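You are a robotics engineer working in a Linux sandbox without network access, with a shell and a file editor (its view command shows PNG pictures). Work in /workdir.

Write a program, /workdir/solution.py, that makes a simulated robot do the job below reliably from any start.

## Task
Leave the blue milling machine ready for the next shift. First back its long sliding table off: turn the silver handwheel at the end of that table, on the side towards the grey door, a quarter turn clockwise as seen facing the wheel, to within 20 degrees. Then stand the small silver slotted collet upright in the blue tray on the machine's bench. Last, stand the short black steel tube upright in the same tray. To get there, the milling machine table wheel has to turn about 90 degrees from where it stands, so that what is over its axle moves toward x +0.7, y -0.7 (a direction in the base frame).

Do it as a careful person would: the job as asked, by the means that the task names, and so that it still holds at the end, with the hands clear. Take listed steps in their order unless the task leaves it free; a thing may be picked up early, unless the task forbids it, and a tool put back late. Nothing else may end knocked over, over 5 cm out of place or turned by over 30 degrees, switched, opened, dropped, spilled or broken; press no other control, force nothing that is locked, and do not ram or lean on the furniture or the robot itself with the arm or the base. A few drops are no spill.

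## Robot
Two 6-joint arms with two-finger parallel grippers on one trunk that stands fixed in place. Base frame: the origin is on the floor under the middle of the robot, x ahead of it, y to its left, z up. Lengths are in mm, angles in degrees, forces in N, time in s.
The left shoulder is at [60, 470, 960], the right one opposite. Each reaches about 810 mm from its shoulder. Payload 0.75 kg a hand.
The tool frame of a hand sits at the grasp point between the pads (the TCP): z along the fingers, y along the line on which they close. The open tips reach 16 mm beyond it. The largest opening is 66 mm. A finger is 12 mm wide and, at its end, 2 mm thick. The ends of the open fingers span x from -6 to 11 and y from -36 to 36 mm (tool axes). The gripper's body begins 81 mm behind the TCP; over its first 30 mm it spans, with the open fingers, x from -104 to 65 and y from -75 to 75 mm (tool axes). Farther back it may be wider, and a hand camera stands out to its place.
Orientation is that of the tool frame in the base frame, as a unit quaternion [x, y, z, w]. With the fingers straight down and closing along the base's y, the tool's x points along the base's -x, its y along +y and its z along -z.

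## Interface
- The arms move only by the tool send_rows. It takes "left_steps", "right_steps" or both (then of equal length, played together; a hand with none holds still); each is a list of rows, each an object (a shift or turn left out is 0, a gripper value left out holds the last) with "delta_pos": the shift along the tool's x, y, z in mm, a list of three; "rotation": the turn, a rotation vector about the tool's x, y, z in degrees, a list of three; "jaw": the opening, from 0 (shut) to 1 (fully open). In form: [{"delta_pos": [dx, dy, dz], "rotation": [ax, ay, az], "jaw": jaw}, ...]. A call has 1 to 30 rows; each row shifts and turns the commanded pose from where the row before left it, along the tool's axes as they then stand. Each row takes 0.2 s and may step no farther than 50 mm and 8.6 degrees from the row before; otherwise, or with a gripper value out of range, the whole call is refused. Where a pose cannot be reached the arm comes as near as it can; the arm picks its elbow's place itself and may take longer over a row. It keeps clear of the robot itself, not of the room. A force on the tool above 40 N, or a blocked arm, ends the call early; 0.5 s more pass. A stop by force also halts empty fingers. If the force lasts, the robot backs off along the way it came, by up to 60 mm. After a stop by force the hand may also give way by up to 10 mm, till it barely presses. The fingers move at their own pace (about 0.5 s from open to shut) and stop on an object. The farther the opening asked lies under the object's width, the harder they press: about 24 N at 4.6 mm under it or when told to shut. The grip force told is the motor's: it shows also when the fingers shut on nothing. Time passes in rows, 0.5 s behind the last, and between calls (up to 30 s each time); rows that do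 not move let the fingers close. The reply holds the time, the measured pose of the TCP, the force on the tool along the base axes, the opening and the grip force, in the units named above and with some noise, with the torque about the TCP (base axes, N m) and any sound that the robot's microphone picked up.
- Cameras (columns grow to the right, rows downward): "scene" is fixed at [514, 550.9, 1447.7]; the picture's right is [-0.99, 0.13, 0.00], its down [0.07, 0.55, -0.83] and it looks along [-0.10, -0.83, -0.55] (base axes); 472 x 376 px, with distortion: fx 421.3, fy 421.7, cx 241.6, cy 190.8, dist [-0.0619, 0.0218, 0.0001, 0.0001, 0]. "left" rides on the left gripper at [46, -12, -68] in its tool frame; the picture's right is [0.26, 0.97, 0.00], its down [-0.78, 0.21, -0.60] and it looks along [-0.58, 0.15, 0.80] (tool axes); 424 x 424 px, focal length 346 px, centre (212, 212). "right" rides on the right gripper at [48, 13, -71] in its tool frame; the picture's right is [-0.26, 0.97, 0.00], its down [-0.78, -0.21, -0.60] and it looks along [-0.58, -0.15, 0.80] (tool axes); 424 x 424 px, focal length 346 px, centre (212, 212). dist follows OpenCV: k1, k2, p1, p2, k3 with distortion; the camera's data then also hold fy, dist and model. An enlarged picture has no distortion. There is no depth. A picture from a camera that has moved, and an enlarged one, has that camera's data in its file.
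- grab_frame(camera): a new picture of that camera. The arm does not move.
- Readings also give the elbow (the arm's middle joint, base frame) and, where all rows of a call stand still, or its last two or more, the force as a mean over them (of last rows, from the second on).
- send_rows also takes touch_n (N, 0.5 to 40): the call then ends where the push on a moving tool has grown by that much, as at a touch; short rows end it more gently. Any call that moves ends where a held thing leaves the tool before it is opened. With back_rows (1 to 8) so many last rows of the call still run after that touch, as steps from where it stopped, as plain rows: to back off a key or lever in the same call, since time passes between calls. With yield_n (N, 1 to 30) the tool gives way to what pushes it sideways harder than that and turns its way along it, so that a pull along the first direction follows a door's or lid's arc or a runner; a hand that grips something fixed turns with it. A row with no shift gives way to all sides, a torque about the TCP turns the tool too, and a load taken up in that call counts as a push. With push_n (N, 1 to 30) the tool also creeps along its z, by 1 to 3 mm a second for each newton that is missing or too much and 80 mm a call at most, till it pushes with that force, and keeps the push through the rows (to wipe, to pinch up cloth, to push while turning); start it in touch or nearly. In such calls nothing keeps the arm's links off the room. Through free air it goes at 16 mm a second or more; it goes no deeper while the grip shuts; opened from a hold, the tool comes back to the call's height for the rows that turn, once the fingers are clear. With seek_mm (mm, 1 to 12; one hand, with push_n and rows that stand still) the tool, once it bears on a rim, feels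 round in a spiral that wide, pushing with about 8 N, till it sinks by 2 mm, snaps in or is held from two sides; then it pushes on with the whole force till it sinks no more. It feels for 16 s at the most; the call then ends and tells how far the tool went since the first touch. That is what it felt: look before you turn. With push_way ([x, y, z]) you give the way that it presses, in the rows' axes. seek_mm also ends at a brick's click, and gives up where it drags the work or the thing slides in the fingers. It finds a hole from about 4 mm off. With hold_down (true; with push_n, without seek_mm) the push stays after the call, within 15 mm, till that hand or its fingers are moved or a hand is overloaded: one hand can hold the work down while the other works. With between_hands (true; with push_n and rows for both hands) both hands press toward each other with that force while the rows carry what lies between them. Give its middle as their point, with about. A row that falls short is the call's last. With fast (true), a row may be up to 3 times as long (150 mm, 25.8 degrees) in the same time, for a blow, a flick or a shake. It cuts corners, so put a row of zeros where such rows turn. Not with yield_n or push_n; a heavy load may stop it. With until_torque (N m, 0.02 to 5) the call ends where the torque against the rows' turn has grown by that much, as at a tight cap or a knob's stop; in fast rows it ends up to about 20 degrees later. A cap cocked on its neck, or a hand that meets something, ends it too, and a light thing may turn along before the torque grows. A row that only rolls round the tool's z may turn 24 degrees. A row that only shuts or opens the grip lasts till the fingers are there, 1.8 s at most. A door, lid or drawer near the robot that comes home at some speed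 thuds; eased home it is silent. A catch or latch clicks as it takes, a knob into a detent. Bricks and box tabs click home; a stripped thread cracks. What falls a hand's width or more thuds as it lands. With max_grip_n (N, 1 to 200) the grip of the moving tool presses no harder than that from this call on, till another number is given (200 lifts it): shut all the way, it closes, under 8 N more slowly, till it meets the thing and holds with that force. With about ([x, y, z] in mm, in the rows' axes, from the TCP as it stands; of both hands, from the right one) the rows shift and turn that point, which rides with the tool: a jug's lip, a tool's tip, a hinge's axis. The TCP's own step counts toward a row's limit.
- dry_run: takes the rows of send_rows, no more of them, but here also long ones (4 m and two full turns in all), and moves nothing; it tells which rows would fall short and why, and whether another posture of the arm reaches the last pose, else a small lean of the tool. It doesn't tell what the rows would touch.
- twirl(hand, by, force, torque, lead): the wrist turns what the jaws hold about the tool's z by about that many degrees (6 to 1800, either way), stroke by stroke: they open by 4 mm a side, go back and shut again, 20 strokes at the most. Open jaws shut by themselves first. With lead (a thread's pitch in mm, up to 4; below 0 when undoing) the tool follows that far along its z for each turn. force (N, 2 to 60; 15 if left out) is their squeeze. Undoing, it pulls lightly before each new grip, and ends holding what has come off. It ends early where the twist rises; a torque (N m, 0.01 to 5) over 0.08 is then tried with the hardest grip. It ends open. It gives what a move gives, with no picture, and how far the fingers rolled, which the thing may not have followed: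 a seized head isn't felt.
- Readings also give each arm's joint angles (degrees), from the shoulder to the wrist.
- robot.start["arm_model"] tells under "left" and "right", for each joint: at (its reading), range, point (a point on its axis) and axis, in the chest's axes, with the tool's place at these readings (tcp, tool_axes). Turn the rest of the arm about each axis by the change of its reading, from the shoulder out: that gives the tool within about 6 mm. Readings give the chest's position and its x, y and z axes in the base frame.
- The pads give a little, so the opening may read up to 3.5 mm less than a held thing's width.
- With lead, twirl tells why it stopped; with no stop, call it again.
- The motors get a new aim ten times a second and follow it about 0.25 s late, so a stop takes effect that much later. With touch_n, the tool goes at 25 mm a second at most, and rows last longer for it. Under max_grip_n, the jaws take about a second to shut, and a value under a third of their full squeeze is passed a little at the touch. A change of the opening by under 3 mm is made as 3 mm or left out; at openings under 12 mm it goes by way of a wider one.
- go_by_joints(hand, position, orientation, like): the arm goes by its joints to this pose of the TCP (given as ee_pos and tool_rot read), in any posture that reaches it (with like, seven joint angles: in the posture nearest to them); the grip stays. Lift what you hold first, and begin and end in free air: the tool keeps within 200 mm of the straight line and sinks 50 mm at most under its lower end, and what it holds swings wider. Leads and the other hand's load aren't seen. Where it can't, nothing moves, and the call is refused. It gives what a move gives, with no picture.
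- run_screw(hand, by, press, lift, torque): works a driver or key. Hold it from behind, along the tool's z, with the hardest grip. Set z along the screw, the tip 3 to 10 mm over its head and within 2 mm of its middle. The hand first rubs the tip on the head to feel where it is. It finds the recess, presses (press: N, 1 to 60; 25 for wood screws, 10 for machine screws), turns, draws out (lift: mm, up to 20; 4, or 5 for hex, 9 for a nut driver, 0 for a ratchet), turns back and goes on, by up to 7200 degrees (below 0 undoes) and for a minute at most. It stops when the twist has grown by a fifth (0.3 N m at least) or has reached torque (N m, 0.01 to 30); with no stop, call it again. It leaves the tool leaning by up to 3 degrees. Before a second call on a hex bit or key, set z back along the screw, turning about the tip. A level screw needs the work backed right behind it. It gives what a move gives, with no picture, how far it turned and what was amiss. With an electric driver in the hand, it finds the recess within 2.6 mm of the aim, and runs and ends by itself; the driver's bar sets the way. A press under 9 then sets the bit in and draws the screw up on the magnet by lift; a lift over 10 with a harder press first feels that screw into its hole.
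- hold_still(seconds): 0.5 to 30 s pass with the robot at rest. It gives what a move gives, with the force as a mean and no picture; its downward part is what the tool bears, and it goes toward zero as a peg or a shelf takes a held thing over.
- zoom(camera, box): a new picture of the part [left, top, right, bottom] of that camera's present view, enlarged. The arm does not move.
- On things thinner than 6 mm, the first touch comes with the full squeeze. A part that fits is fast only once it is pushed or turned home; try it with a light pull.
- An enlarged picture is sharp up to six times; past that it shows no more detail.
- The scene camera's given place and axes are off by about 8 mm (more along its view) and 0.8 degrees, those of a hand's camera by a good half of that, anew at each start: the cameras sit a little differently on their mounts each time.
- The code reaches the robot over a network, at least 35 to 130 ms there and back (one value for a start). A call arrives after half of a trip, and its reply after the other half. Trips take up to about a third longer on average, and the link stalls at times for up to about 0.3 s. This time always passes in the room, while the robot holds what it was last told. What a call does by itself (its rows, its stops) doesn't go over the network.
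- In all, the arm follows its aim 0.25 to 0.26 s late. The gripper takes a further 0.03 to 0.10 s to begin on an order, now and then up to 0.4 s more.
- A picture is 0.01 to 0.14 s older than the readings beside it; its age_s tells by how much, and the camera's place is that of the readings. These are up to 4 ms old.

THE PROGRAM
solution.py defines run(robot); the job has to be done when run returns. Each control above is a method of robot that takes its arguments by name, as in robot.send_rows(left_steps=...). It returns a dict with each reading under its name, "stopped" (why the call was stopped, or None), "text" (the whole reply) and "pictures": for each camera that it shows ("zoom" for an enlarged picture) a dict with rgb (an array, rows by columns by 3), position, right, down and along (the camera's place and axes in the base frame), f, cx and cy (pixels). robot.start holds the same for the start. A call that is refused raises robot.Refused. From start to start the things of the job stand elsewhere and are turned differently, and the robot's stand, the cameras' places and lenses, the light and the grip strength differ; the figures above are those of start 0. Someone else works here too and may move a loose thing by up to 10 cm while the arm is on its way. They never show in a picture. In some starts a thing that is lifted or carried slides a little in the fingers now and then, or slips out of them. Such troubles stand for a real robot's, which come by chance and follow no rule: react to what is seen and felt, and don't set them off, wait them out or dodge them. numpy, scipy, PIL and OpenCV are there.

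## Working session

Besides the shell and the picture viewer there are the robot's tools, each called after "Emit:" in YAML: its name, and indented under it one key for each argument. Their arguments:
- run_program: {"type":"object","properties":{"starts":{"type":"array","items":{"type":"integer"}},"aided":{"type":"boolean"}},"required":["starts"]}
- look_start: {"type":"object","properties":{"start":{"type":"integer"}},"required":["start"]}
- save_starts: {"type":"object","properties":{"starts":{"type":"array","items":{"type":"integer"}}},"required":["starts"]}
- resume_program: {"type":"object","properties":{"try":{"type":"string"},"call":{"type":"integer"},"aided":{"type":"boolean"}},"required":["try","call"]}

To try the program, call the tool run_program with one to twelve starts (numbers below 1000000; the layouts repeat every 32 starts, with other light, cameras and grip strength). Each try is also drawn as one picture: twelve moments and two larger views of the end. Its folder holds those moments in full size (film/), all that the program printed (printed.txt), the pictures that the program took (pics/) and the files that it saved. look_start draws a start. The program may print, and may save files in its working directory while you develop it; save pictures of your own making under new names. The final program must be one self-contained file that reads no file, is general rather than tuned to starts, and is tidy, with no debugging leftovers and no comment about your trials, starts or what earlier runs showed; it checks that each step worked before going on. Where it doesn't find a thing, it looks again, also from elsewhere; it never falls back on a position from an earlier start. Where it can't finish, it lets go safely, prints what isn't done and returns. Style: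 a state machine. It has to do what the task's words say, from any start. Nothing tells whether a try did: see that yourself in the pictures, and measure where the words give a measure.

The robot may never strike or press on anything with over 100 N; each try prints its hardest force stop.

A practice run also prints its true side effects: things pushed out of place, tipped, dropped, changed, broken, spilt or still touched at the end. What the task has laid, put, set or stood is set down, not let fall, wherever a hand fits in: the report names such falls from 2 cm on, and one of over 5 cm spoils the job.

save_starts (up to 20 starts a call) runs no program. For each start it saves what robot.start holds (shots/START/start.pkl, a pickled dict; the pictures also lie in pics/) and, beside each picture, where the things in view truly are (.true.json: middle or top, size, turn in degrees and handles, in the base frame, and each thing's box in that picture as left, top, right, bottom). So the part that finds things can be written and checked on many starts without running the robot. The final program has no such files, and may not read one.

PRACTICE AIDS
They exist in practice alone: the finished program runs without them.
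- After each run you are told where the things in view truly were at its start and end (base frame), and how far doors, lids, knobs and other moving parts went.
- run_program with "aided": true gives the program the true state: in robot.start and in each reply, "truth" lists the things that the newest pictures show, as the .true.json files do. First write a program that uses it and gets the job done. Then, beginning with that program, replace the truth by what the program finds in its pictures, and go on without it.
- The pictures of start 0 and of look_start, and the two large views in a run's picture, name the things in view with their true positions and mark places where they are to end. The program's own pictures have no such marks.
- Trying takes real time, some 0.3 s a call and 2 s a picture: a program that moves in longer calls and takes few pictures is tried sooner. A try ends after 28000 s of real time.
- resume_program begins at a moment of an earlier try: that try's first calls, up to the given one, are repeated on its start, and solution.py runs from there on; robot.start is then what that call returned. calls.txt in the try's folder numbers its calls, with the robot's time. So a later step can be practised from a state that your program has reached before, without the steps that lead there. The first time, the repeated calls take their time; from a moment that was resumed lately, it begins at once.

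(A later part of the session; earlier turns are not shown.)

View /workdir/view/m0.png

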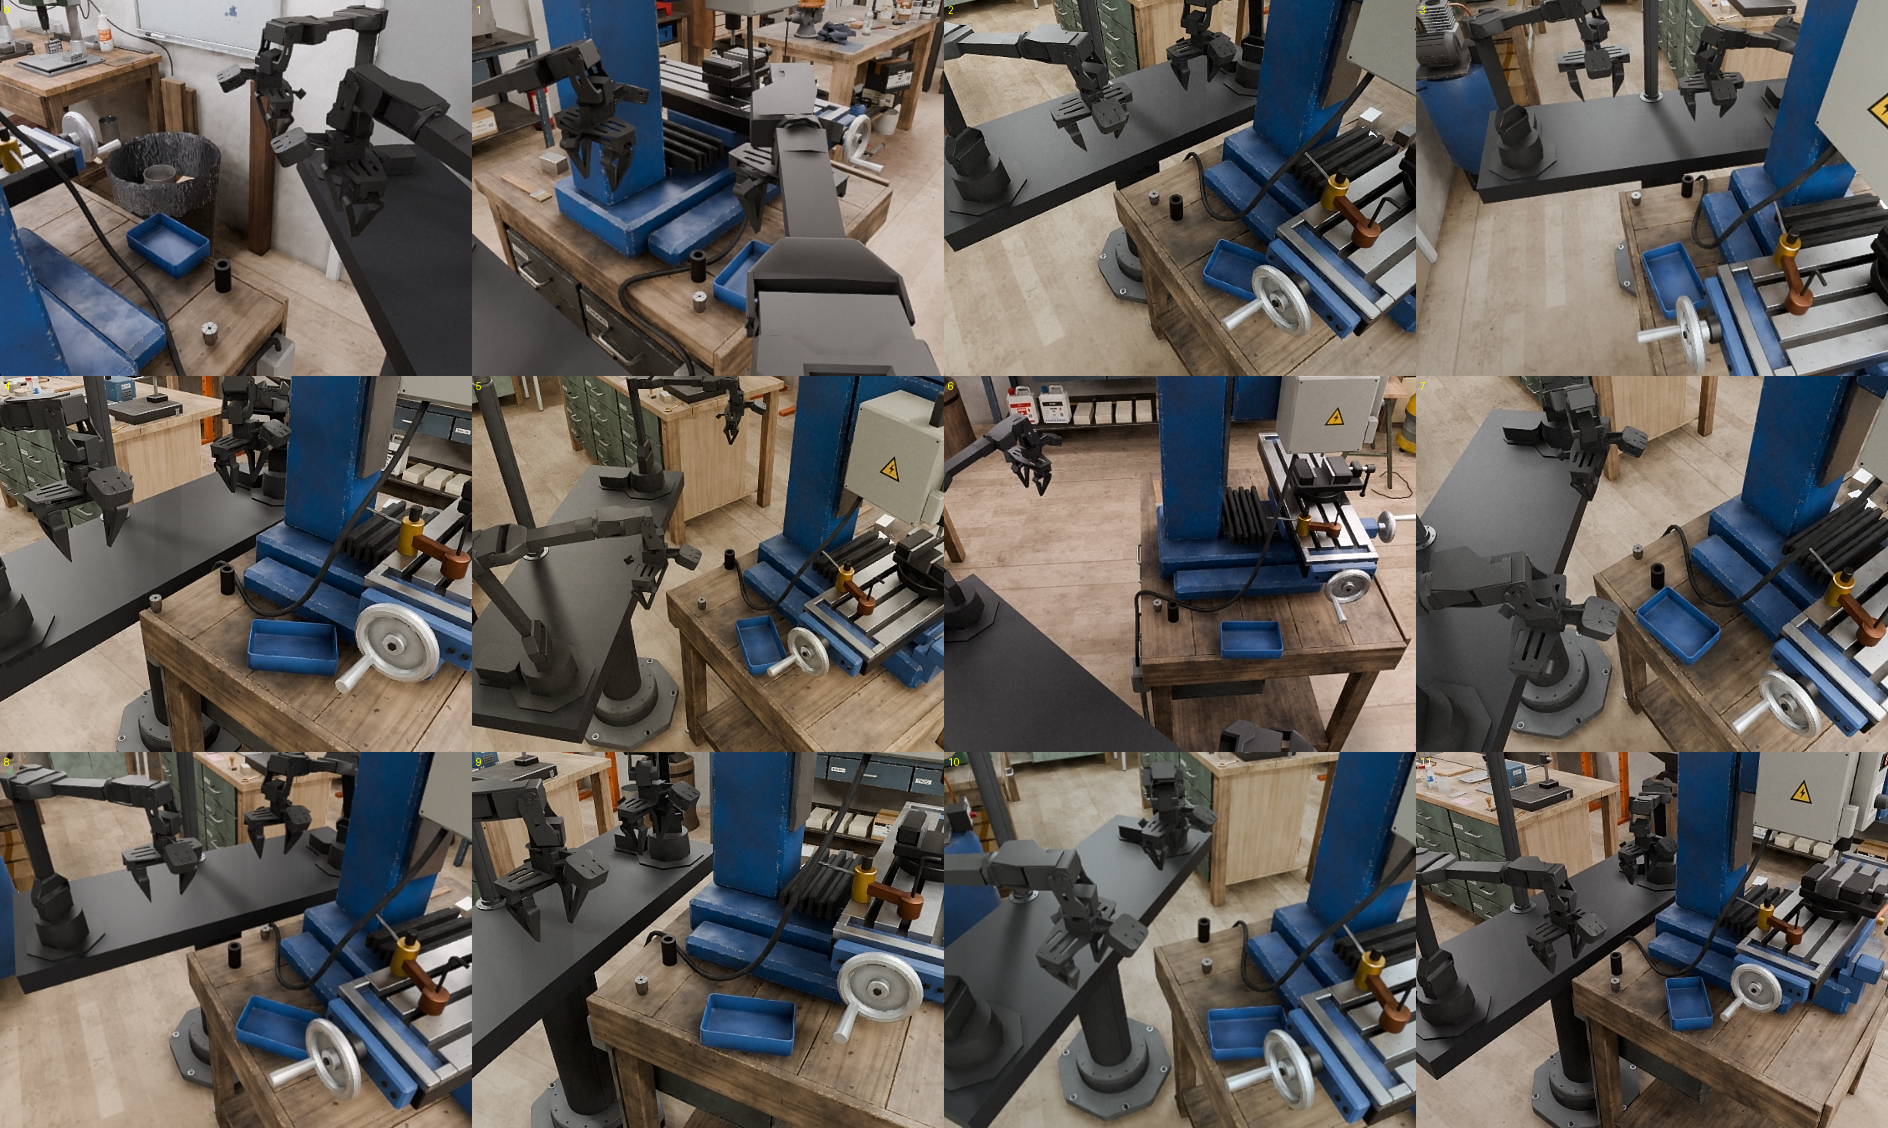

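View /workdir/view/m1.png

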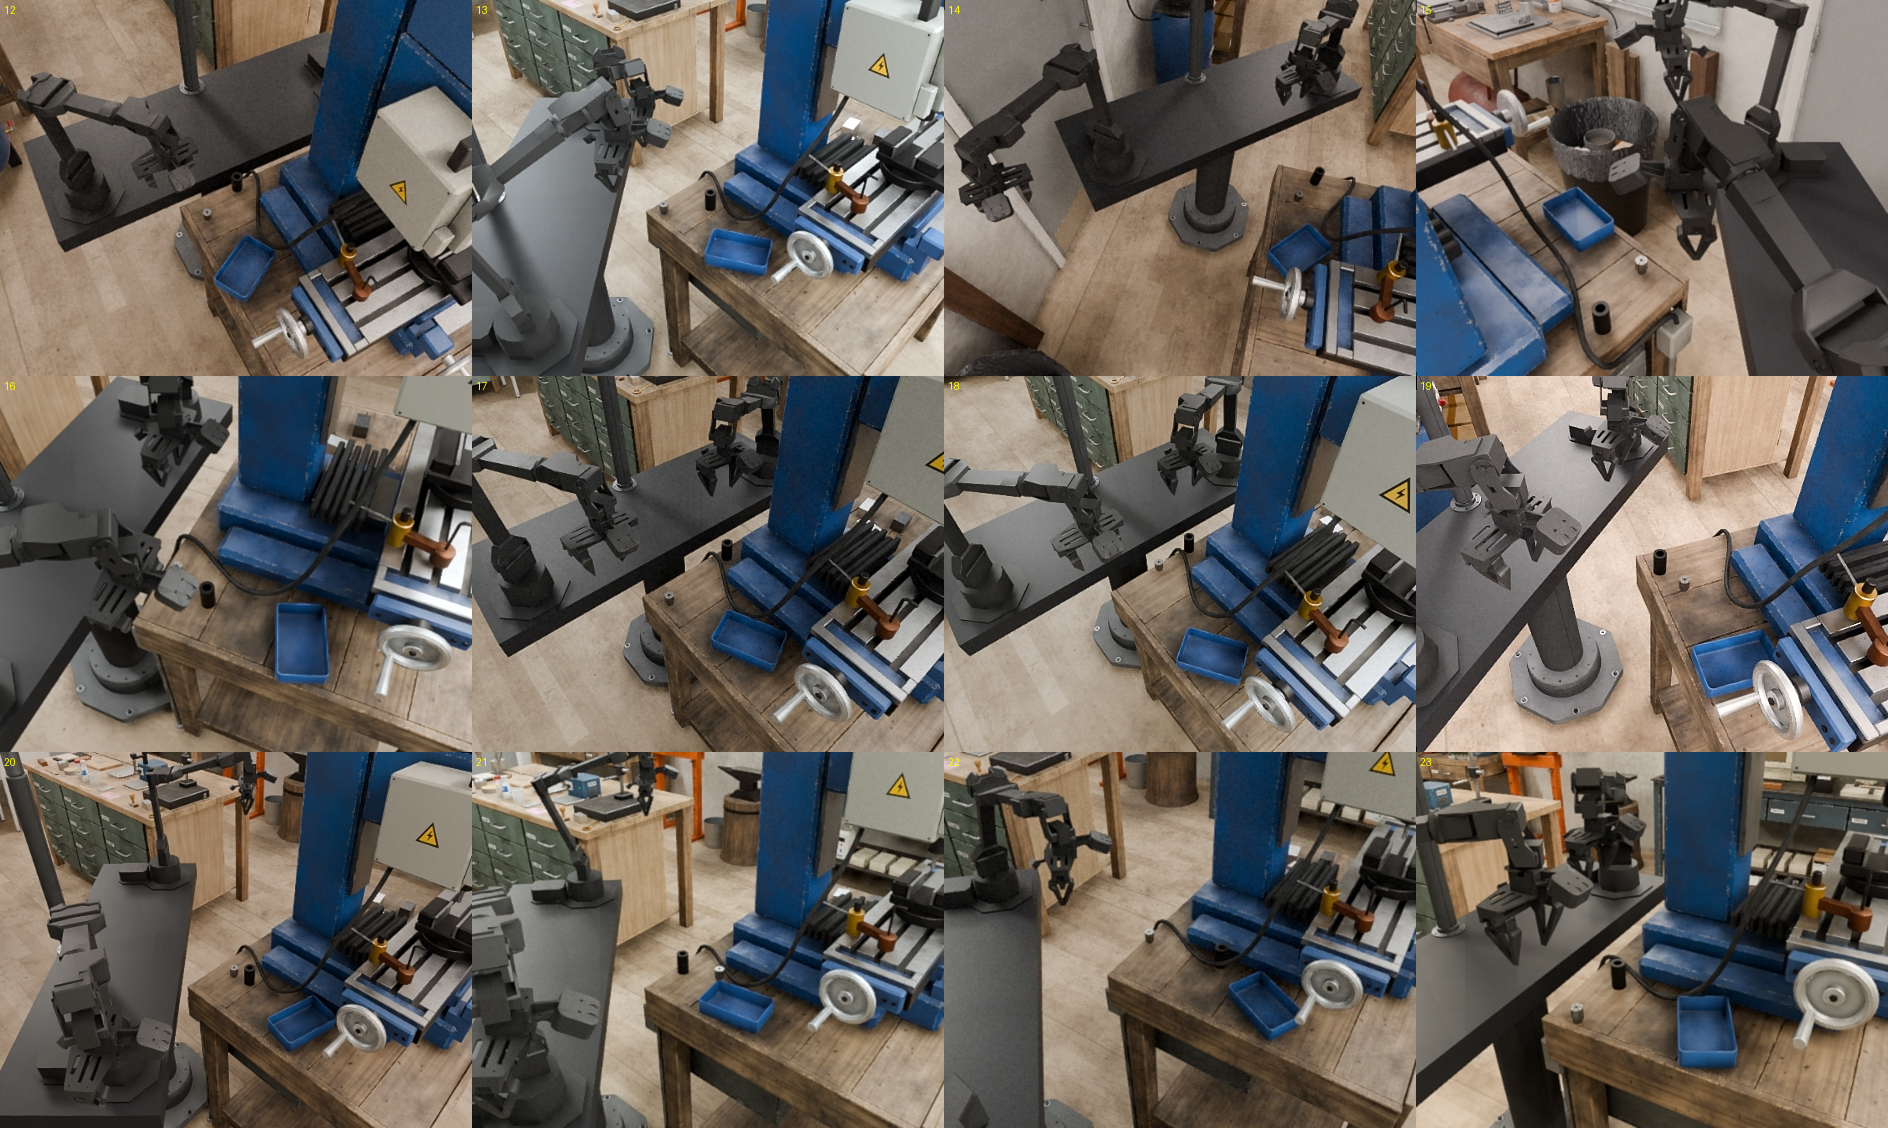

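View /workdir/view/m2.png

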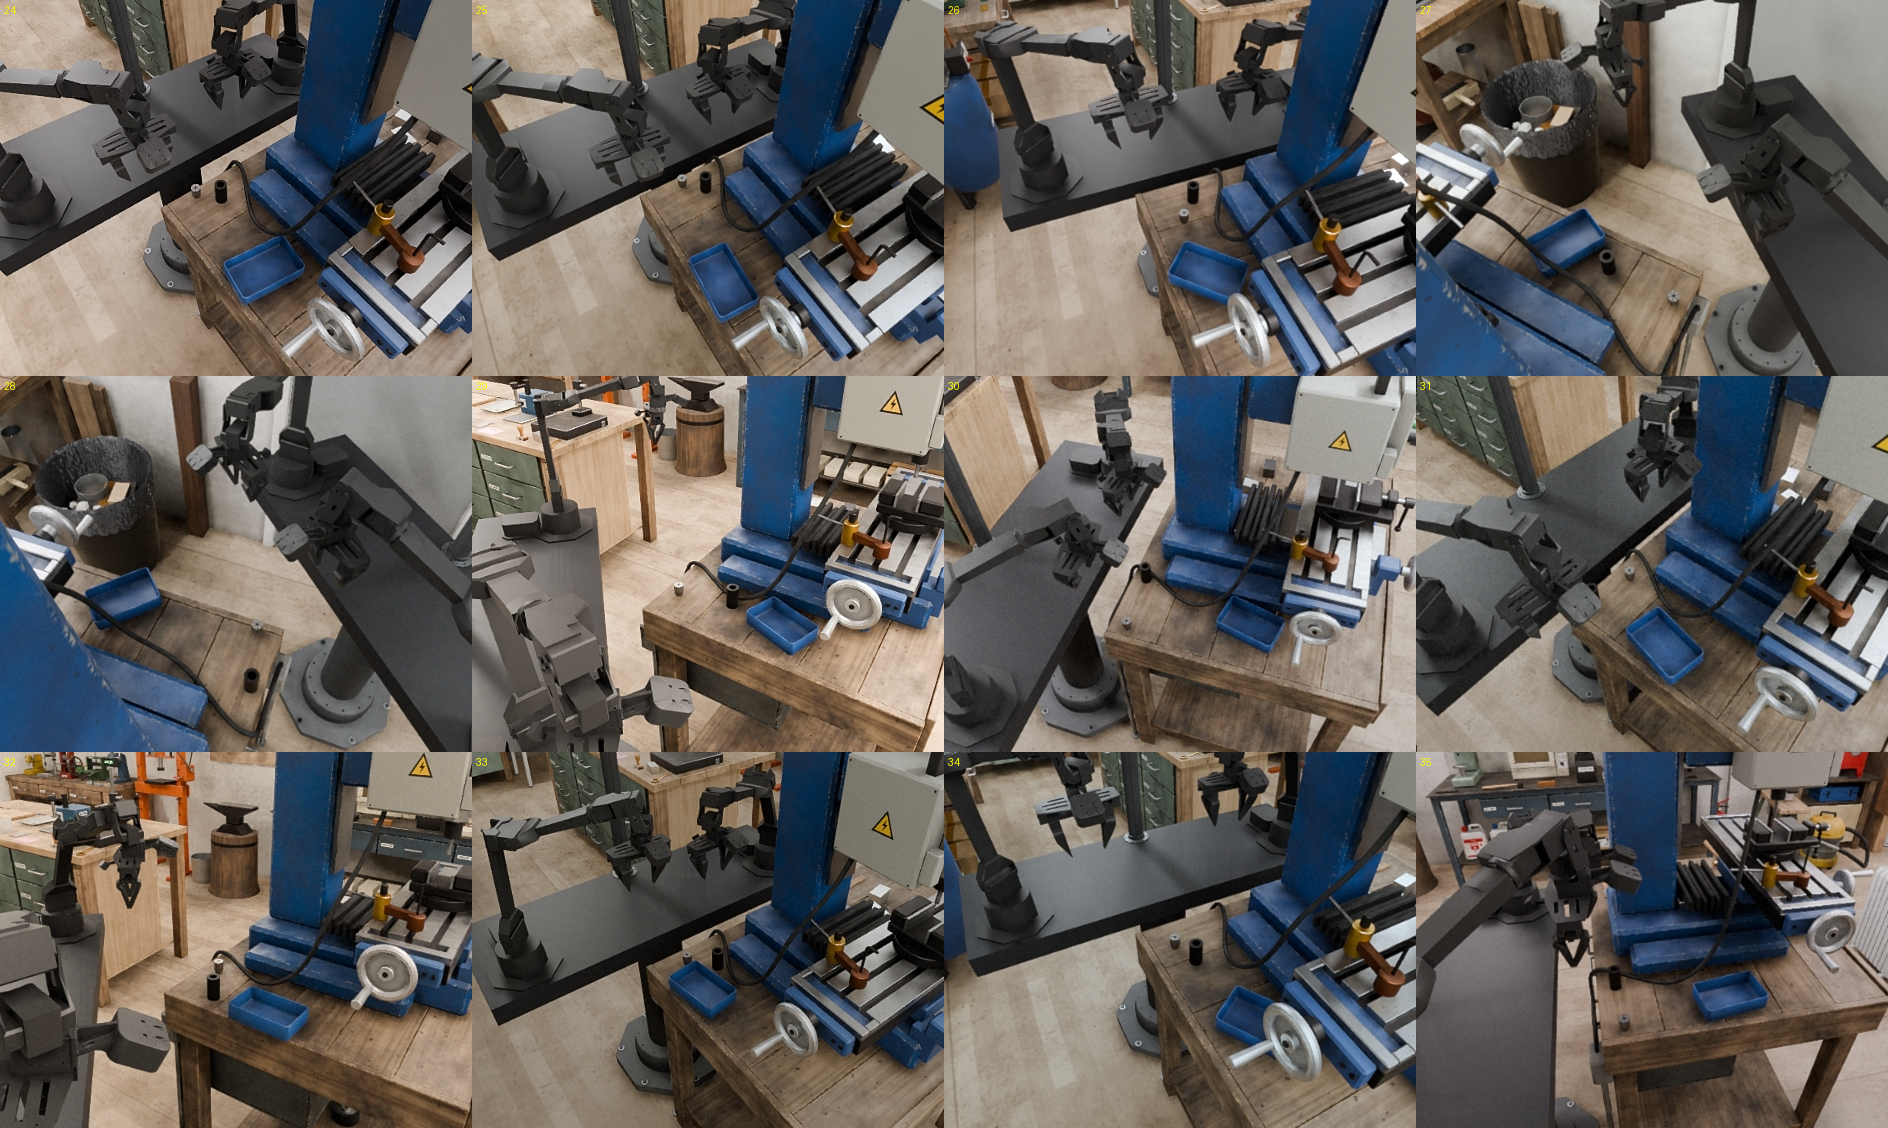

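```bash
cd /workdir; cat > solution.py <<'E'
import numpy as np, pickle
def proj(p,P):
    d=np.asarray(P,float)-p['position']
    z=d@p['along']; return p['cx']+p['f']*(d@p['right'])/z, p['cy']+p['f']*(d@p['down'])/z, z
def run(robot):
    s=robot.start; p=s['pictures']['scene']
    print(s['truth'])
    T={t['name']:t for t in s['truth']}
    out={}
    def z(name,P,half):
        u,v,d=proj(p,P); h=max(half*p['f']/d,20)
        u=np.clip(u,h,472-h); v=np.clip(v,h,376-h)
        r=robot.zoom(camera='scene',box=[int(u-h),int(v-h),int(u+h),int(v+h)])
        out[name]=r['pictures']['zoom']; print(name,{k:(v if k!='rgb' else v.shape) for k,v in out[name].items()}, r['time'])
        return r
    r=z('wheel',T['milling machine table wheel']['centre'],120)
    print(r['text'])
    z('hand',np.array(s['right_ee_pos'])+[0,0,80],150)
    z('collet',T['collet']['centre'],50)
    z('tube',T['steel spacer']['centre'],50)
    pickle.dump(out,open('z.pkl','wb'))
E
python3 - <<'E'
import json,numpy as np
for s in range(32):
    T={}
    for ss in (s,s+32):
        if ss>=40: continue
        for t in json.load(open(f'/workdir/shots/{ss}/pics/000_scene.true.json'))['things']: T.setdefault(t['name'],t)
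    w=T['milling machine table wheel']; a=np.array(w['axis']);a/=np.linalg.norm(a); x=np.cross(a,[0,0,1]); o=np.array(w['pivot'])
    f=lambda p:[int(round((np.array(p)-o)@x)),int(round((np.array(p)-o)@a))]
    r=lambda p,sh:int(np.hypot(p[0]-60,p[1]-sh))
    tr=T.get('dispatch tray') or T.get('out tray'); tc=tr.get('centre') or tr['top']
    c=T['collet']['centre'];u=T['steel spacer']['centre']
    print(s,round(np.degrees(np.arctan2(x[1],x[0]))),'shoulderR',f([60,-470,0]),'col',f(c),r(c,-470),r(c,470),'tube',f(u),r(u,-470),r(u,470),'tray',f(tc),round((tr['yaw']-np.degrees(np.arctan2(x[1],x[0])))%180),r(tc,-470),r(tc,470))
E
```

```text
0 -45 shoulderR [-385, -590] col [-465, 115] 709 586 tube [-403, 4] 594 650 tray [-245, -5] 177 601 808
1 0 shoulderR [-750, -320] col [-462, 54] 472 635 tube [-400, 114] 557 615 tray [-340, 19] 8 531 727
2 0 shoulderR [-750, -320] col [-429, 24] 470 676 tube [-363, 47] 533 691 tray [-136, 74] 32 729 821
3 0 shoulderR [-750, -320] col [-465, -6] 424 687 tube [-471, 138] 536 556 tray [-203, 32] 8 650 803
4 0 shoulderR [-700, -270] col [-497, -16] 325 715 tube [-435, 136] 484 596 tray [-205, 70] 36 600 777
5 -45 shoulderR [-436, -440] col [-400, 3] 444 734 tube [-499, 176] 619 603 tray [-185, 39] 156 540 934
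6 -45 shoulderR [-385, -490] col [-471, 137] 633 580 tube [-429, 102] 593 625 tray [-227, -6] 175 508 842
7 -45 shoulderR [-385, -490] col [-501, 71] 573 558 tube [-407, 61] 551 652 tray [-284, 23] 8 522 780
8 0 shoulderR [-750, -320] col [-489, 161] 547 528 tube [-429, 47] 487 656 tray [-196, 42] 43 661 800
9 0 shoulderR [-750, -320] col [-431, 22] 467 677 tube [-437, 133] 550 578 tray [-199, 21] 18 647 813
10 -45 shoulderR [-385, -490] col [-392, 47] 536 670 tube [-503, 85] 586 553 tray [-185, 51] 74 576 873
11 0 shoulderR [-700, -320] col [-392, -6] 439 697 tube [-442, 56] 456 620 tray [-195, 48] 133 624 763
12 0 shoulderR [-700, -270] col [-445, 9] 377 708 tube [-498, 133] 450 573 tray [-248, 25] 119 539 787
13 -45 shoulderR [-385, -490] col [-479, -11] 487 600 tube [-402, 100] 589 652 tray [-214, 21] 31 538 849
14 -45 shoulderR [-385, -590] col [-392, 28] 618 659 tube [-479, 78] 674 570 tray [-199, 48] 140 665 851
15 -45 shoulderR [-385, -490] col [-434, 6] 498 638 tube [-478, 150] 646 572 tray [-230, 9] 174 522 836
16 0 shoulderR [-750, -320] col [-487, 102] 497 580 tube [-394, 61] 521 662 tray [-178, 36] 110 673 817
17 0 shoulderR [-750, -270] col [-455, -1] 399 732 tube [-487, 229] 564 513 tray [-229, 70] 24 622 794
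18 0 shoulderR [-750, -320] col [-502, 113] 498 564 tube [-507, 232] 603 457 tray [-186, 46] 34 672 804
19 -45 shoulderR [-385, -590] col [-381, 26] 616 670 tube [-453, -8] 586 602 tray [-153, 45] 86 676 897
20 -45 shoulderR [-435, -340] col [-453, 83] 423 690 tube [-399, 93] 434 737 tray [-180, 63] 76 476 955
21 -45 shoulderR [-436, -440] col [-392, 109] 550 717 tube [-490, 74] 516 628 tray [-273, 25] 8 492 851
22 -45 shoulderR [-385, -590] col [-504, 118] 718 547 tube [-298, 136] 732 754 tray [-137, 52] 152 689 913
23 0 shoulderR [-750, -320] col [-451, -18] 424 704 tube [-441, 120] 537 587 tray [-209, 46] 116 653 788
24 0 shoulderR [-750, -320] col [-495, 50] 449 624 tube [-446, 96] 515 605 tray [-213, 45] 81 649 786
25 0 shoulderR [-700, -320] col [-487, 72] 446 587 tube [-441, 120] 510 563 tray [-182, 5] 175 611 804
26 0 shoulderR [-700, -270] col [-384, 46] 446 699 tube [-443, 95] 446 629 tray [-208, 36] 45 579 802
27 -45 shoulderR [-385, -590] col [-489, 48] 646 561 tube [-327, 43] 636 723 tray [-211, 39] 63 652 839
28 -45 shoulderR [-385, -590] col [-460, -21] 574 597 tube [-491, 107] 705 560 tray [-137, 18] 47 657 914
29 -45 shoulderR [-385, -490] col [-473, 57] 554 588 tube [-326, 93] 585 728 tray [-173, 68] 160 597 883
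30 0 shoulderR [-750, -320] col [-467, -3] 424 684 tube [-478, 169] 559 526 tray [-151, 92] 166 727 798
31 0 shoulderR [-700, -270] col [-469, 128] 460 589 tube [-486, 15] 356 689 tray [-272, 25] 169 519 774
```

Emit:
run_program:
  starts: [4,3,7]
  aided: true

```text
start 4: the program crashed; ended at 0 s after 1 calls; force stops 0; side effects: none; picture: runs/004_start4/film.png
truly, at the start (base frame, mm): milling machine table wheel middle [757.0, -202.0, 1046.0], turned to -0.0 degrees (shut -7200.0, open 7200.0); collet middle [263.0, -216.0, 867.0], turned -167.0 degrees; out tray top [555.0, -130.0, 854.0], turned -144.0 degrees; steel spacer middle [325.0, -64.0, 880.0], turned -149.0 degrees; dispatch tray middle [555.0, -130.0, 870.0], turned -144.0 degrees
truly, at the end (base frame, mm): milling machine table wheel middle [757.0, -202.0, 1046.0], turned to -0.0 degrees (shut -7200.0, open 7200.0); collet middle [263.0, -216.0, 867.0], turned -167.0 degrees; out tray top [555.0, -130.0, 854.0], turned -144.0 degrees; steel spacer middle [325.0, -64.0, 880.0], turned -149.0 degrees; dispatch tray middle [555.0, -130.0, 870.0], turned -144.0 degrees
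truly, parts that move: milling machine table wheel turns from -7200 (shut) to 7200 (open) degrees: -0 at the start, -0 to -0 on the way, -0 at the end
[{'name': 'milling machine table wheel', 'centre': [757.0, -202.0, 1046.0], 'handles': [[734.0, -248.0, 1012.0]], 'moves': 'turns', 'axis': [0.0, 1.0, 0.0], 'pivot': [760.0, -200.0, 1050.0], 'now': -0.0, 'shut_open': [-7200.0, 7200.0]}, {'name': 'collet', 'centre': [263.0, -216.0, 867.0], 'size': [24.0, 24.0, 34.0], 'yaw': -167.0, 'tilt': 0, 'foot_top_z': [850.0, 884.0]}, {'name': 'out tray', 'top': [555.0, -130.0, 854.0], 'size': [154.0, 94.0], 'yaw': -144.0}, {'name': 'steel spacer', 'centre': [325.0, -64.0, 880.0], 'size': [32.0, 28.0, 60.0], 'yaw': -149.0, 'tilt': 0, 'foot_top_z': [850.0, 910.0]}, {'name': 'dispatch tray', 'centre': [555.0, -130.0, 870.0], 'size': [160.0, 100.0, 40.0], 'yaw': -144.0, 'tilt': 0, 'foot_top_z': [850.0, 890.0]}]
Traceback (most recent call last):
  File "solution.py", line 16, in run
    r=z('wheel',T['milling machine table wheel']['centre'],120)
  File "solution.py", line 14, in z
    out[name]=r['pictures']['zoom']; print(name,{k:(v if k!='rgb' else v.shape) for k,v in out[name].items()}, r['time'])
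                                                                                                               ~^^^^^^^^
KeyError: 'time'

start 3: the program crashed; ended at 0 s after 1 calls; force stops 0; side effects: none; picture: runs/004_start3/film.png
truly, at the start (base frame, mm): milling machine table wheel middle [807.0, -152.0, 1046.0], turned to -0.0 degrees (shut -7200.0, open 7200.0); collet middle [345.0, -156.0, 867.0], turned 43.0 degrees; out tray top [607.0, -118.0, 854.0], turned -172.0 degrees; steel spacer middle [339.0, -12.0, 880.0], turned -82.0 degrees; dispatch tray middle [607.0, -118.0, 870.0], turned -172.0 degrees
truly, at the end (base frame, mm): milling machine table wheel middle [807.0, -152.0, 1046.0], turned to -0.0 degrees (shut -7200.0, open 7200.0); collet middle [345.0, -156.0, 867.0], turned 43.0 degrees; out tray top [607.0, -118.0, 854.0], turned -172.0 degrees; steel spacer middle [339.0, -12.0, 880.0], turned -82.0 degrees; dispatch tray middle [607.0, -118.0, 870.0], turned -172.0 degrees
truly, parts that move: milling machine table wheel turns from -7200 (shut) to 7200 (open) degrees: -0 at the start, -0 to -0 on the way, -0 at the end
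[{'name': 'milling machine table wheel', 'centre': [807.0, -152.0, 1046.0], 'handles': [[784.0, -198.0, 1012.0]], 'moves': 'turns', 'axis': [0.0, 1.0, 0.0], 'pivot': [810.0, -150.0, 1050.0], 'now': -0.0, 'shut_open': [-7200.0, 7200.0]}, {'name': 'collet', 'centre': [345.0, -156.0, 867.0], 'size': [24.0, 24.0, 34.0], 'yaw': 43.0, 'tilt': 0, 'foot_top_z': [850.0, 884.0]}, {'name': 'out tray', 'top': [607.0, -118.0, 854.0], 'size': [154.0, 94.0], 'yaw': -172.0}, {'name': 'steel spacer', 'centre': [339.0, -12.0, 880.0], 'size': [32.0, 28.0, 60.0], 'yaw': -82.0, 'tilt': 0, 'foot_top_z': [850.0, 910.0]}, {'name': 'dispatch tray', 'centre': [607.0, -118.0, 870.0], 'size': [160.0, 100.0, 40.0], 'yaw': -172.0, 'tilt': 0, 'foot_top_z': [850.0, 890.0]}]
Traceback (most recent call last):
  File "solution.py", line 16, in run
    r=z('wheel',T['milling machine table wheel']['centre'],120)
  File "solution.py", line 14, in z
    out[name]=r['pictures']['zoom']; print(name,{k:(v if k!='rgb' else v.shape) for k,v in out[name].items()}, r['time'])
                                                                                                               ~^^^^^^^^
KeyError: 'time'

start 7: the program crashed; ended at 0 s after 1 calls; force stops 0; side effects: none; picture: runs/004_start7/film.png
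truly, at the start (base frame, mm): milling machine table wheel middle [676.0, -395.0, 1046.0], turned to -0.0 degrees (shut -7200.0, open 7200.0); collet middle [375.0, 9.0, 867.0], turned 32.0 degrees; out tray top [494.0, -180.0, 855.0], turned 143.0 degrees; steel spacer middle [434.0, -65.0, 880.0], turned 158.0 degrees; dispatch tray middle [494.0, -179.0, 871.0], turned 143.0 degrees
truly, at the end (base frame, mm): milling machine table wheel middle [676.0, -395.0, 1046.0], turned to -0.0 degrees (shut -7200.0, open 7200.0); collet middle [375.0, 9.0, 867.0], turned 32.0 degrees; out tray top [494.0, -180.0, 855.0], turned 143.0 degrees; steel spacer middle [434.0, -65.0, 880.0], turned 158.0 degrees; dispatch tray middle [494.0, -179.0, 871.0], turned 143.0 degrees
truly, parts that move: milling machine table wheel turns from -7200 (shut) to 7200 (open) degrees: -0 at the start, -0 to -0 on the way, -0 at the end
[{'name': 'milling machine table wheel', 'centre': [676.0, -395.0, 1046.0], 'handles': [[626.0, -411.0, 1012.0]], 'moves': 'turns', 'axis': [0.71, 0.71, 0.0], 'pivot': [679.0, -396.0, 1050.0], 'now': -0.0, 'shut_open': [-7200.0, 7200.0]}, {'name': 'collet', 'centre': [375.0, 9.0, 867.0], 'size': [24.0, 24.0, 34.0], 'yaw': 32.0, 'tilt': 0, 'foot_top_z': [850.0, 884.0]}, {'name': 'out tray', 'top': [494.0, -180.0, 855.0], 'size': [154.0, 94.0], 'yaw': 143.0}, {'name': 'steel spacer', 'centre': [434.0, -65.0, 880.0], 'size': [32.0, 28.0, 60.0], 'yaw': 158.0, 'tilt': 0, 'foot_top_z': [850.0, 910.0]}, {'name': 'dispatch tray', 'centre': [494.0, -179.0, 871.0], 'size': [160.0, 100.0, 40.0], 'yaw': 143.0, 'tilt': 1, 'foot_top_z': [850.0, 892.0]}]
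Traceback (most recent call last):
  File "solution.py", line 16, in run
    r=z('wheel',T['milling machine table wheel']['centre'],120)
  File "solution.py", line 14, in z
    out[name]=r['pictures']['zoom']; print(name,{k:(v if k!='rgb' else v.shape) for k,v in out[name].items()}, r['time'])
                                                                                                               ~^^^^^^^^
KeyError: 'time'
```

```bash
cd /workdir; sed -i "s/, r\['time'\])/, list(r))/; s/print(s\['truth'\])/pass/" solution.py; ls -R runs/004_start4 | head -30
```

```text
runs/004_start4:
calls.txt
film
film.png
pics
printed.txt
solution.py

runs/004_start4/film:
00_0s.png
01_0s.png
02_0s.png
03_0s.png
04_0s.png
05_0s.png
06_0s.png
07_0s.png
08_0s.png
09_0s.png
10_0s.png
11_0s.png

runs/004_start4/pics:
000_left.json
000_left.png
000_right.json
000_right.png
000_scene.json
000_scene.png
001_zoom.json
```

Emit:
run_program:
  starts: [4,3]
  aided: true

```text
start 4: the program ran to its end; ended at 0 s after 4 calls; force stops 0; side effects: none; picture: runs/005_start4/film.png
truly, at the start (base frame, mm): milling machine table wheel middle [757.0, -202.0, 1046.0], turned to -0.0 degrees (shut -7200.0, open 7200.0); collet middle [263.0, -216.0, 867.0], turned -167.0 degrees; out tray top [555.0, -130.0, 854.0], turned -144.0 degrees; steel spacer middle [325.0, -64.0, 880.0], turned -149.0 degrees; dispatch tray middle [555.0, -130.0, 870.0], turned -144.0 degrees
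truly, at the end (base frame, mm): milling machine table wheel middle [757.0, -202.0, 1046.0], turned to -0.0 degrees (shut -7200.0, open 7200.0); collet middle [263.0, -216.0, 867.0], turned -167.0 degrees; out tray top [555.0, -130.0, 854.0], turned -144.0 degrees; steel spacer middle [325.0, -64.0, 880.0], turned -149.0 degrees; dispatch tray middle [555.0, -130.0, 870.0], turned -144.0 degrees
truly, parts that move: milling machine table wheel turns from -7200 (shut) to 7200 (open) degrees: -0 at the start, -0 to -0 on the way, -0 at the end
wheel {'position': array([ 902.6, -659.6, 1452. ]), 'right': array([0.7445, 0.6676, 0.    ]), 'down': array([ 0.3616, -0.4032, -0.8406]), 'along': array([-0.5612,  0.6259, -0.5416]), 'f': 904.5, 'cx': -17.7, 'cy': 25.6, 'age_s': 0.022, 'rgb': (376, 472, 3)} ['stopped', 'text', '1.97 times; it has an f, cx and cy of its own', 'truth', 'pictures']
1.97 times; it has an f, cx and cy of its own
hand {'position': array([ 902.6, -659.6, 1452. ]), 'right': array([0.7445, 0.6676, 0.    ]), 'down': array([ 0.3616, -0.4032, -0.8406]), 'along': array([-0.5612,  0.6259, -0.5416]), 'f': 789.6, 'cx': 427.3, 'cy': 313.0, 'age_s': 0.039, 'rgb': (376, 472, 3)} ['stopped', 'text', '1.72 times; it has an f, cx and cy of its own', 'truth', 'pictures']
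collet {'position': array([ 902.6, -659.6, 1452. ]), 'right': array([0.7445, 0.6676, 0.    ]), 'down': array([ 0.3616, -0.4032, -0.8406]), 'along': array([-0.5612,  0.6259, -0.5416]), 'f': 3578.3, 'cx': 917.5, 'cy': -118.6, 'age_s': 0.018, 'rgb': (376, 472, 3)} ['stopped', 'text', '7.80 times; it has an f, cx and cy of its own', 'truth', 'pictures']
tube {'position': array([ 902.6, -659.6, 1452. ]), 'right': array([0.7445, 0.6676, 0.    ]), 'down': array([ 0.3616, -0.4032, -0.8406]), 'along': array([-0.5612,  0.6259, -0.5416]), 'f': 3754.6, 'cx': 359.5, 'cy': 72.0, 'age_s': 0.032, 'rgb': (376, 472, 3)} ['stopped', 'text', '8.18 times; it has an f, cx and cy of its own', 'truth', 'pictures']

start 3: the program ran to its end; ended at 0 s after 4 calls; force stops 0; side effects: none; picture: runs/005_start3/film.png
truly, at the start (base frame, mm): milling machine table wheel middle [807.0, -152.0, 1046.0], turned to -0.0 degrees (shut -7200.0, open 7200.0); collet middle [345.0, -156.0, 867.0], turned 43.0 degrees; out tray top [607.0, -118.0, 854.0], turned -172.0 degrees; steel spacer middle [339.0, -12.0, 880.0], turned -82.0 degrees; dispatch tray middle [607.0, -118.0, 870.0], turned -172.0 degrees
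truly, at the end (base frame, mm): milling machine table wheel middle [807.0, -152.0, 1046.0], turned to -0.0 degrees (shut -7200.0, open 7200.0); collet middle [345.0, -156.0, 867.0], turned 43.0 degrees; out tray top [607.0, -118.0, 854.0], turned -172.0 degrees; steel spacer middle [339.0, -12.0, 880.0], turned -82.0 degrees; dispatch tray middle [607.0, -118.0, 870.0], turned -172.0 degrees
truly, parts that move: milling machine table wheel turns from -7200 (shut) to 7200 (open) degrees: -0 at the start, -0 to -0 on the way, -0 at the end
wheel {'position': array([1039.8, -250. , 1611.2]), 'right': array([0.1994, 0.9799, 0.    ]), 'down': array([ 0.6988, -0.1422, -0.7011]), 'along': array([-0.687 ,  0.1398, -0.7131]), 'f': 880.5, 'cx': 160.6, 'cy': -66.4, 'age_s': 0.099, 'rgb': (376, 472, 3)} ['stopped', 'text', '2.35 times; it has an f, cx and cy of its own', 'truth', 'pictures']
2.35 times; it has an f, cx and cy of its own
hand {'position': array([1039.8, -250. , 1611.2]), 'right': array([0.1994, 0.9799, 0.    ]), 'down': array([ 0.6988, -0.1422, -0.7011]), 'along': array([-0.687 ,  0.1398, -0.7131]), 'f': 973.7, 'cx': 392.8, 'cy': 505.6, 'age_s': 0.122, 'rgb': (376, 472, 3)} ['stopped', 'text', '2.60 times; it has an f, cx and cy of its own', 'truth', 'pictures']
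collet {'position': array([1039.8, -250. , 1611.2]), 'right': array([0.1994, 0.9799, 0.    ]), 'down': array([ 0.6988, -0.1422, -0.7011]), 'along': array([-0.687 ,  0.1398, -0.7131]), 'f': 3527.4, 'cx': 401.7, 'cy': 110.7, 'age_s': 0.069, 'rgb': (376, 472, 3)} ['stopped', 'text', '9.41 times; it has an f, cx and cy of its own', 'truth', 'pictures']
tube {'position': array([1039.8, -250. , 1611.2]), 'right': array([0.1994, 0.9799, 0.    ]), 'down': array([ 0.6988, -0.1422, -0.7011]), 'along': array([-0.687 ,  0.1398, -0.7131]), 'f': 3527.4, 'cx': -78.6, 'cy': 233.5, 'age_s': 0.083, 'rgb': (376, 472, 3)} ['stopped', 'text', '9.41 times; it has an f, cx and cy of its own', 'truth', 'pictures']
```

```bash
cd /workdir; cat > tools/tile.py <<'E'
import sys
from PIL import Image, ImageDraw
out,cols=sys.argv[1],int(sys.argv[2]); fs=sys.argv[3:]
ims=[Image.open(f).convert('RGB') for f in fs]
w=max(i.width for i in ims);h=max(i.height for i in ims)
M=Image.new('RGB',(w*cols,h*((len(ims)+cols-1)//cols)))
for k,(i,f) in enumerate(zip(ims,fs)):
    ImageDraw.Draw(i).text((3,3),'/'.join(f.split('/')[-3::2])[:-4],fill=(255,255,0)); M.paste(i,(w*(k%cols),h*(k//cols)))
M.save(out)
E
ls runs/005_start4 runs/005_start4/pics; python3 tools/tile.py view/t.png 4 runs/005_start*/pics/*zoom.png; cat runs/005_start4/calls.txt
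```

```text
runs/005_start4:
calls.txt
film
film.png
pics
printed.txt
solution.py
z.pkl

runs/005_start4/pics:
000_left.json
000_left.png
000_right.json
000_right.png
000_scene.json
000_scene.png
001_zoom.json
001_zoom.png
002_zoom.json
002_zoom.png
003_zoom.json
003_zoom.png
004_zoom.json
004_zoom.png
1 0.1 s zoom
2 0.1 s zoom
3 0.2 s zoom
4 0.3 s zoom
```

View /workdir/view/t.png

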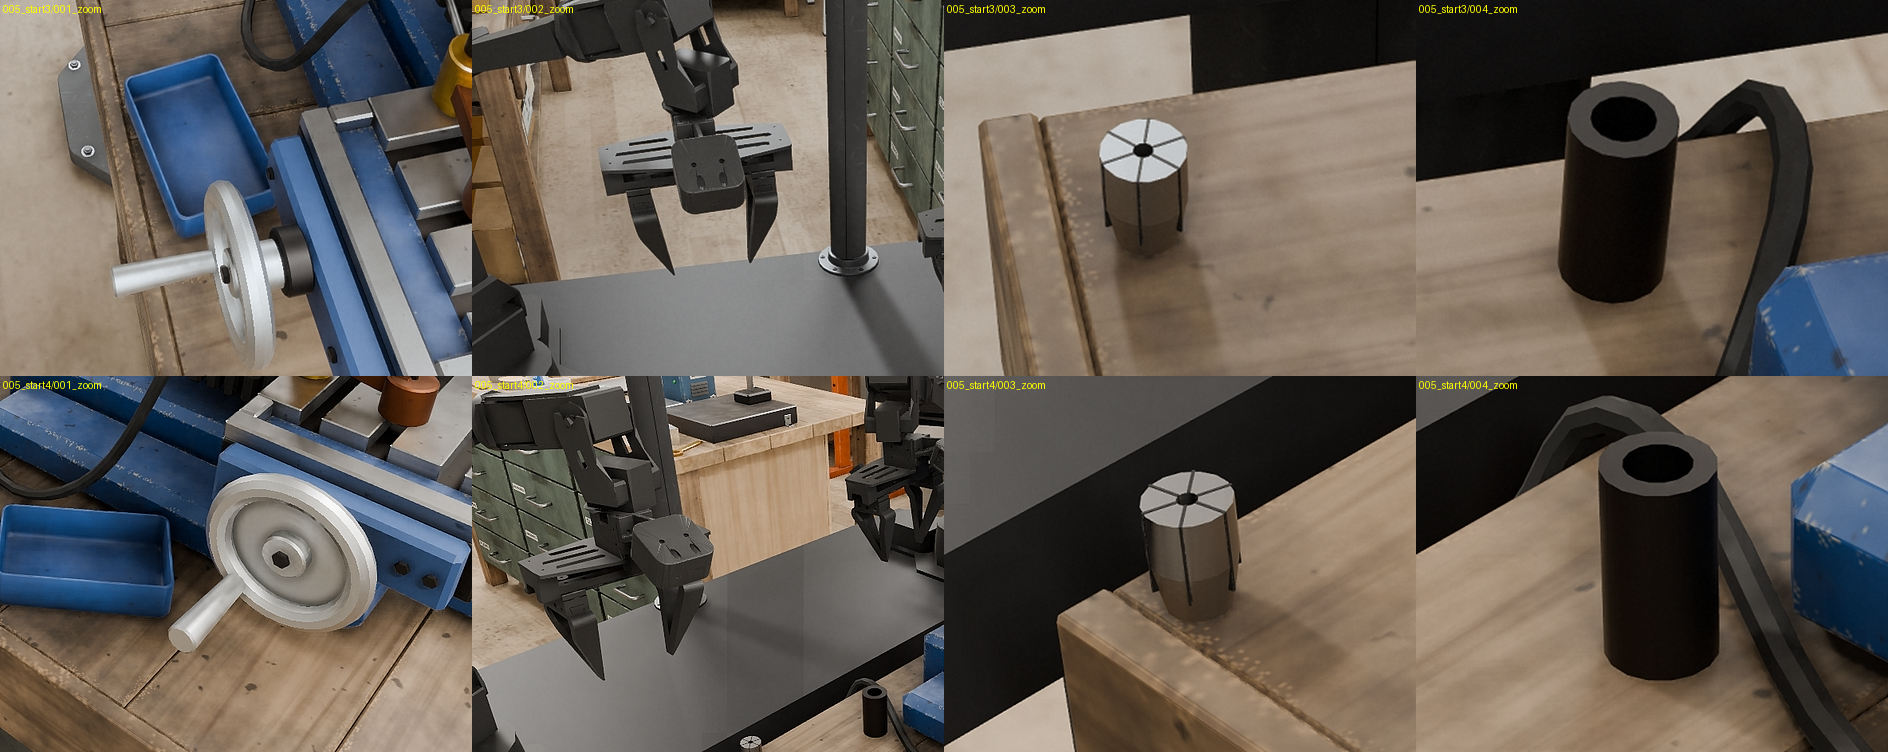

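View /workdir/runs/005_start4/film.png

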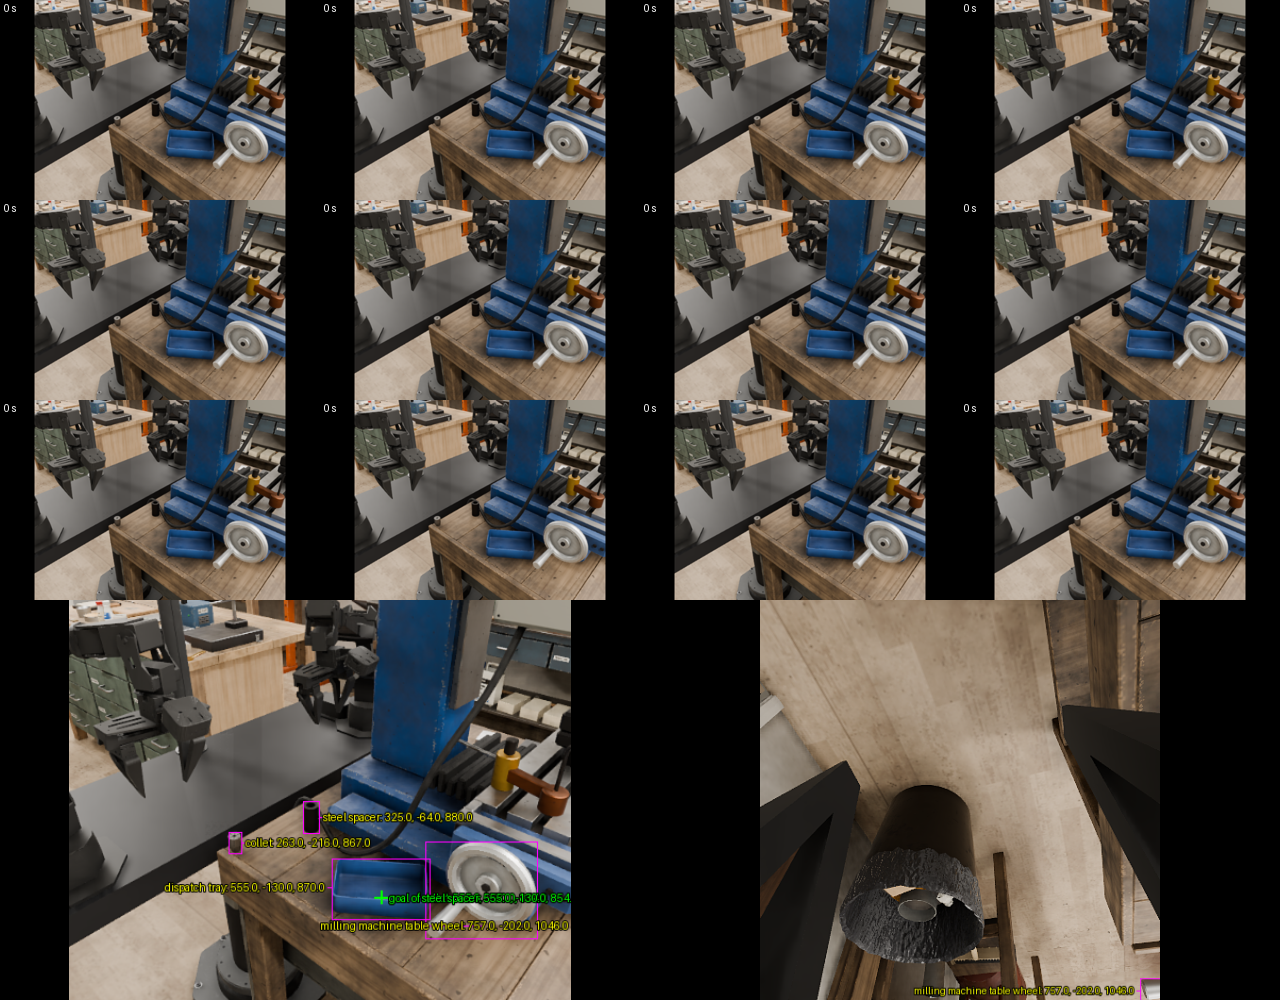

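```bash
cd /workdir; cat > solution.py <<'E'
import numpy as np, pickle
def run(robot):
    out=[]
    for j in range(3):
        for i in range(3):
            x=i*156;y=j*124
            r=robot.zoom(camera='scene',box=[x,y,x+160,y+128])
            out.append(r['pictures']['zoom'])
    pickle.dump((robot.start,out),open('z.pkl','wb'))
E
```

```text
(no output)
```

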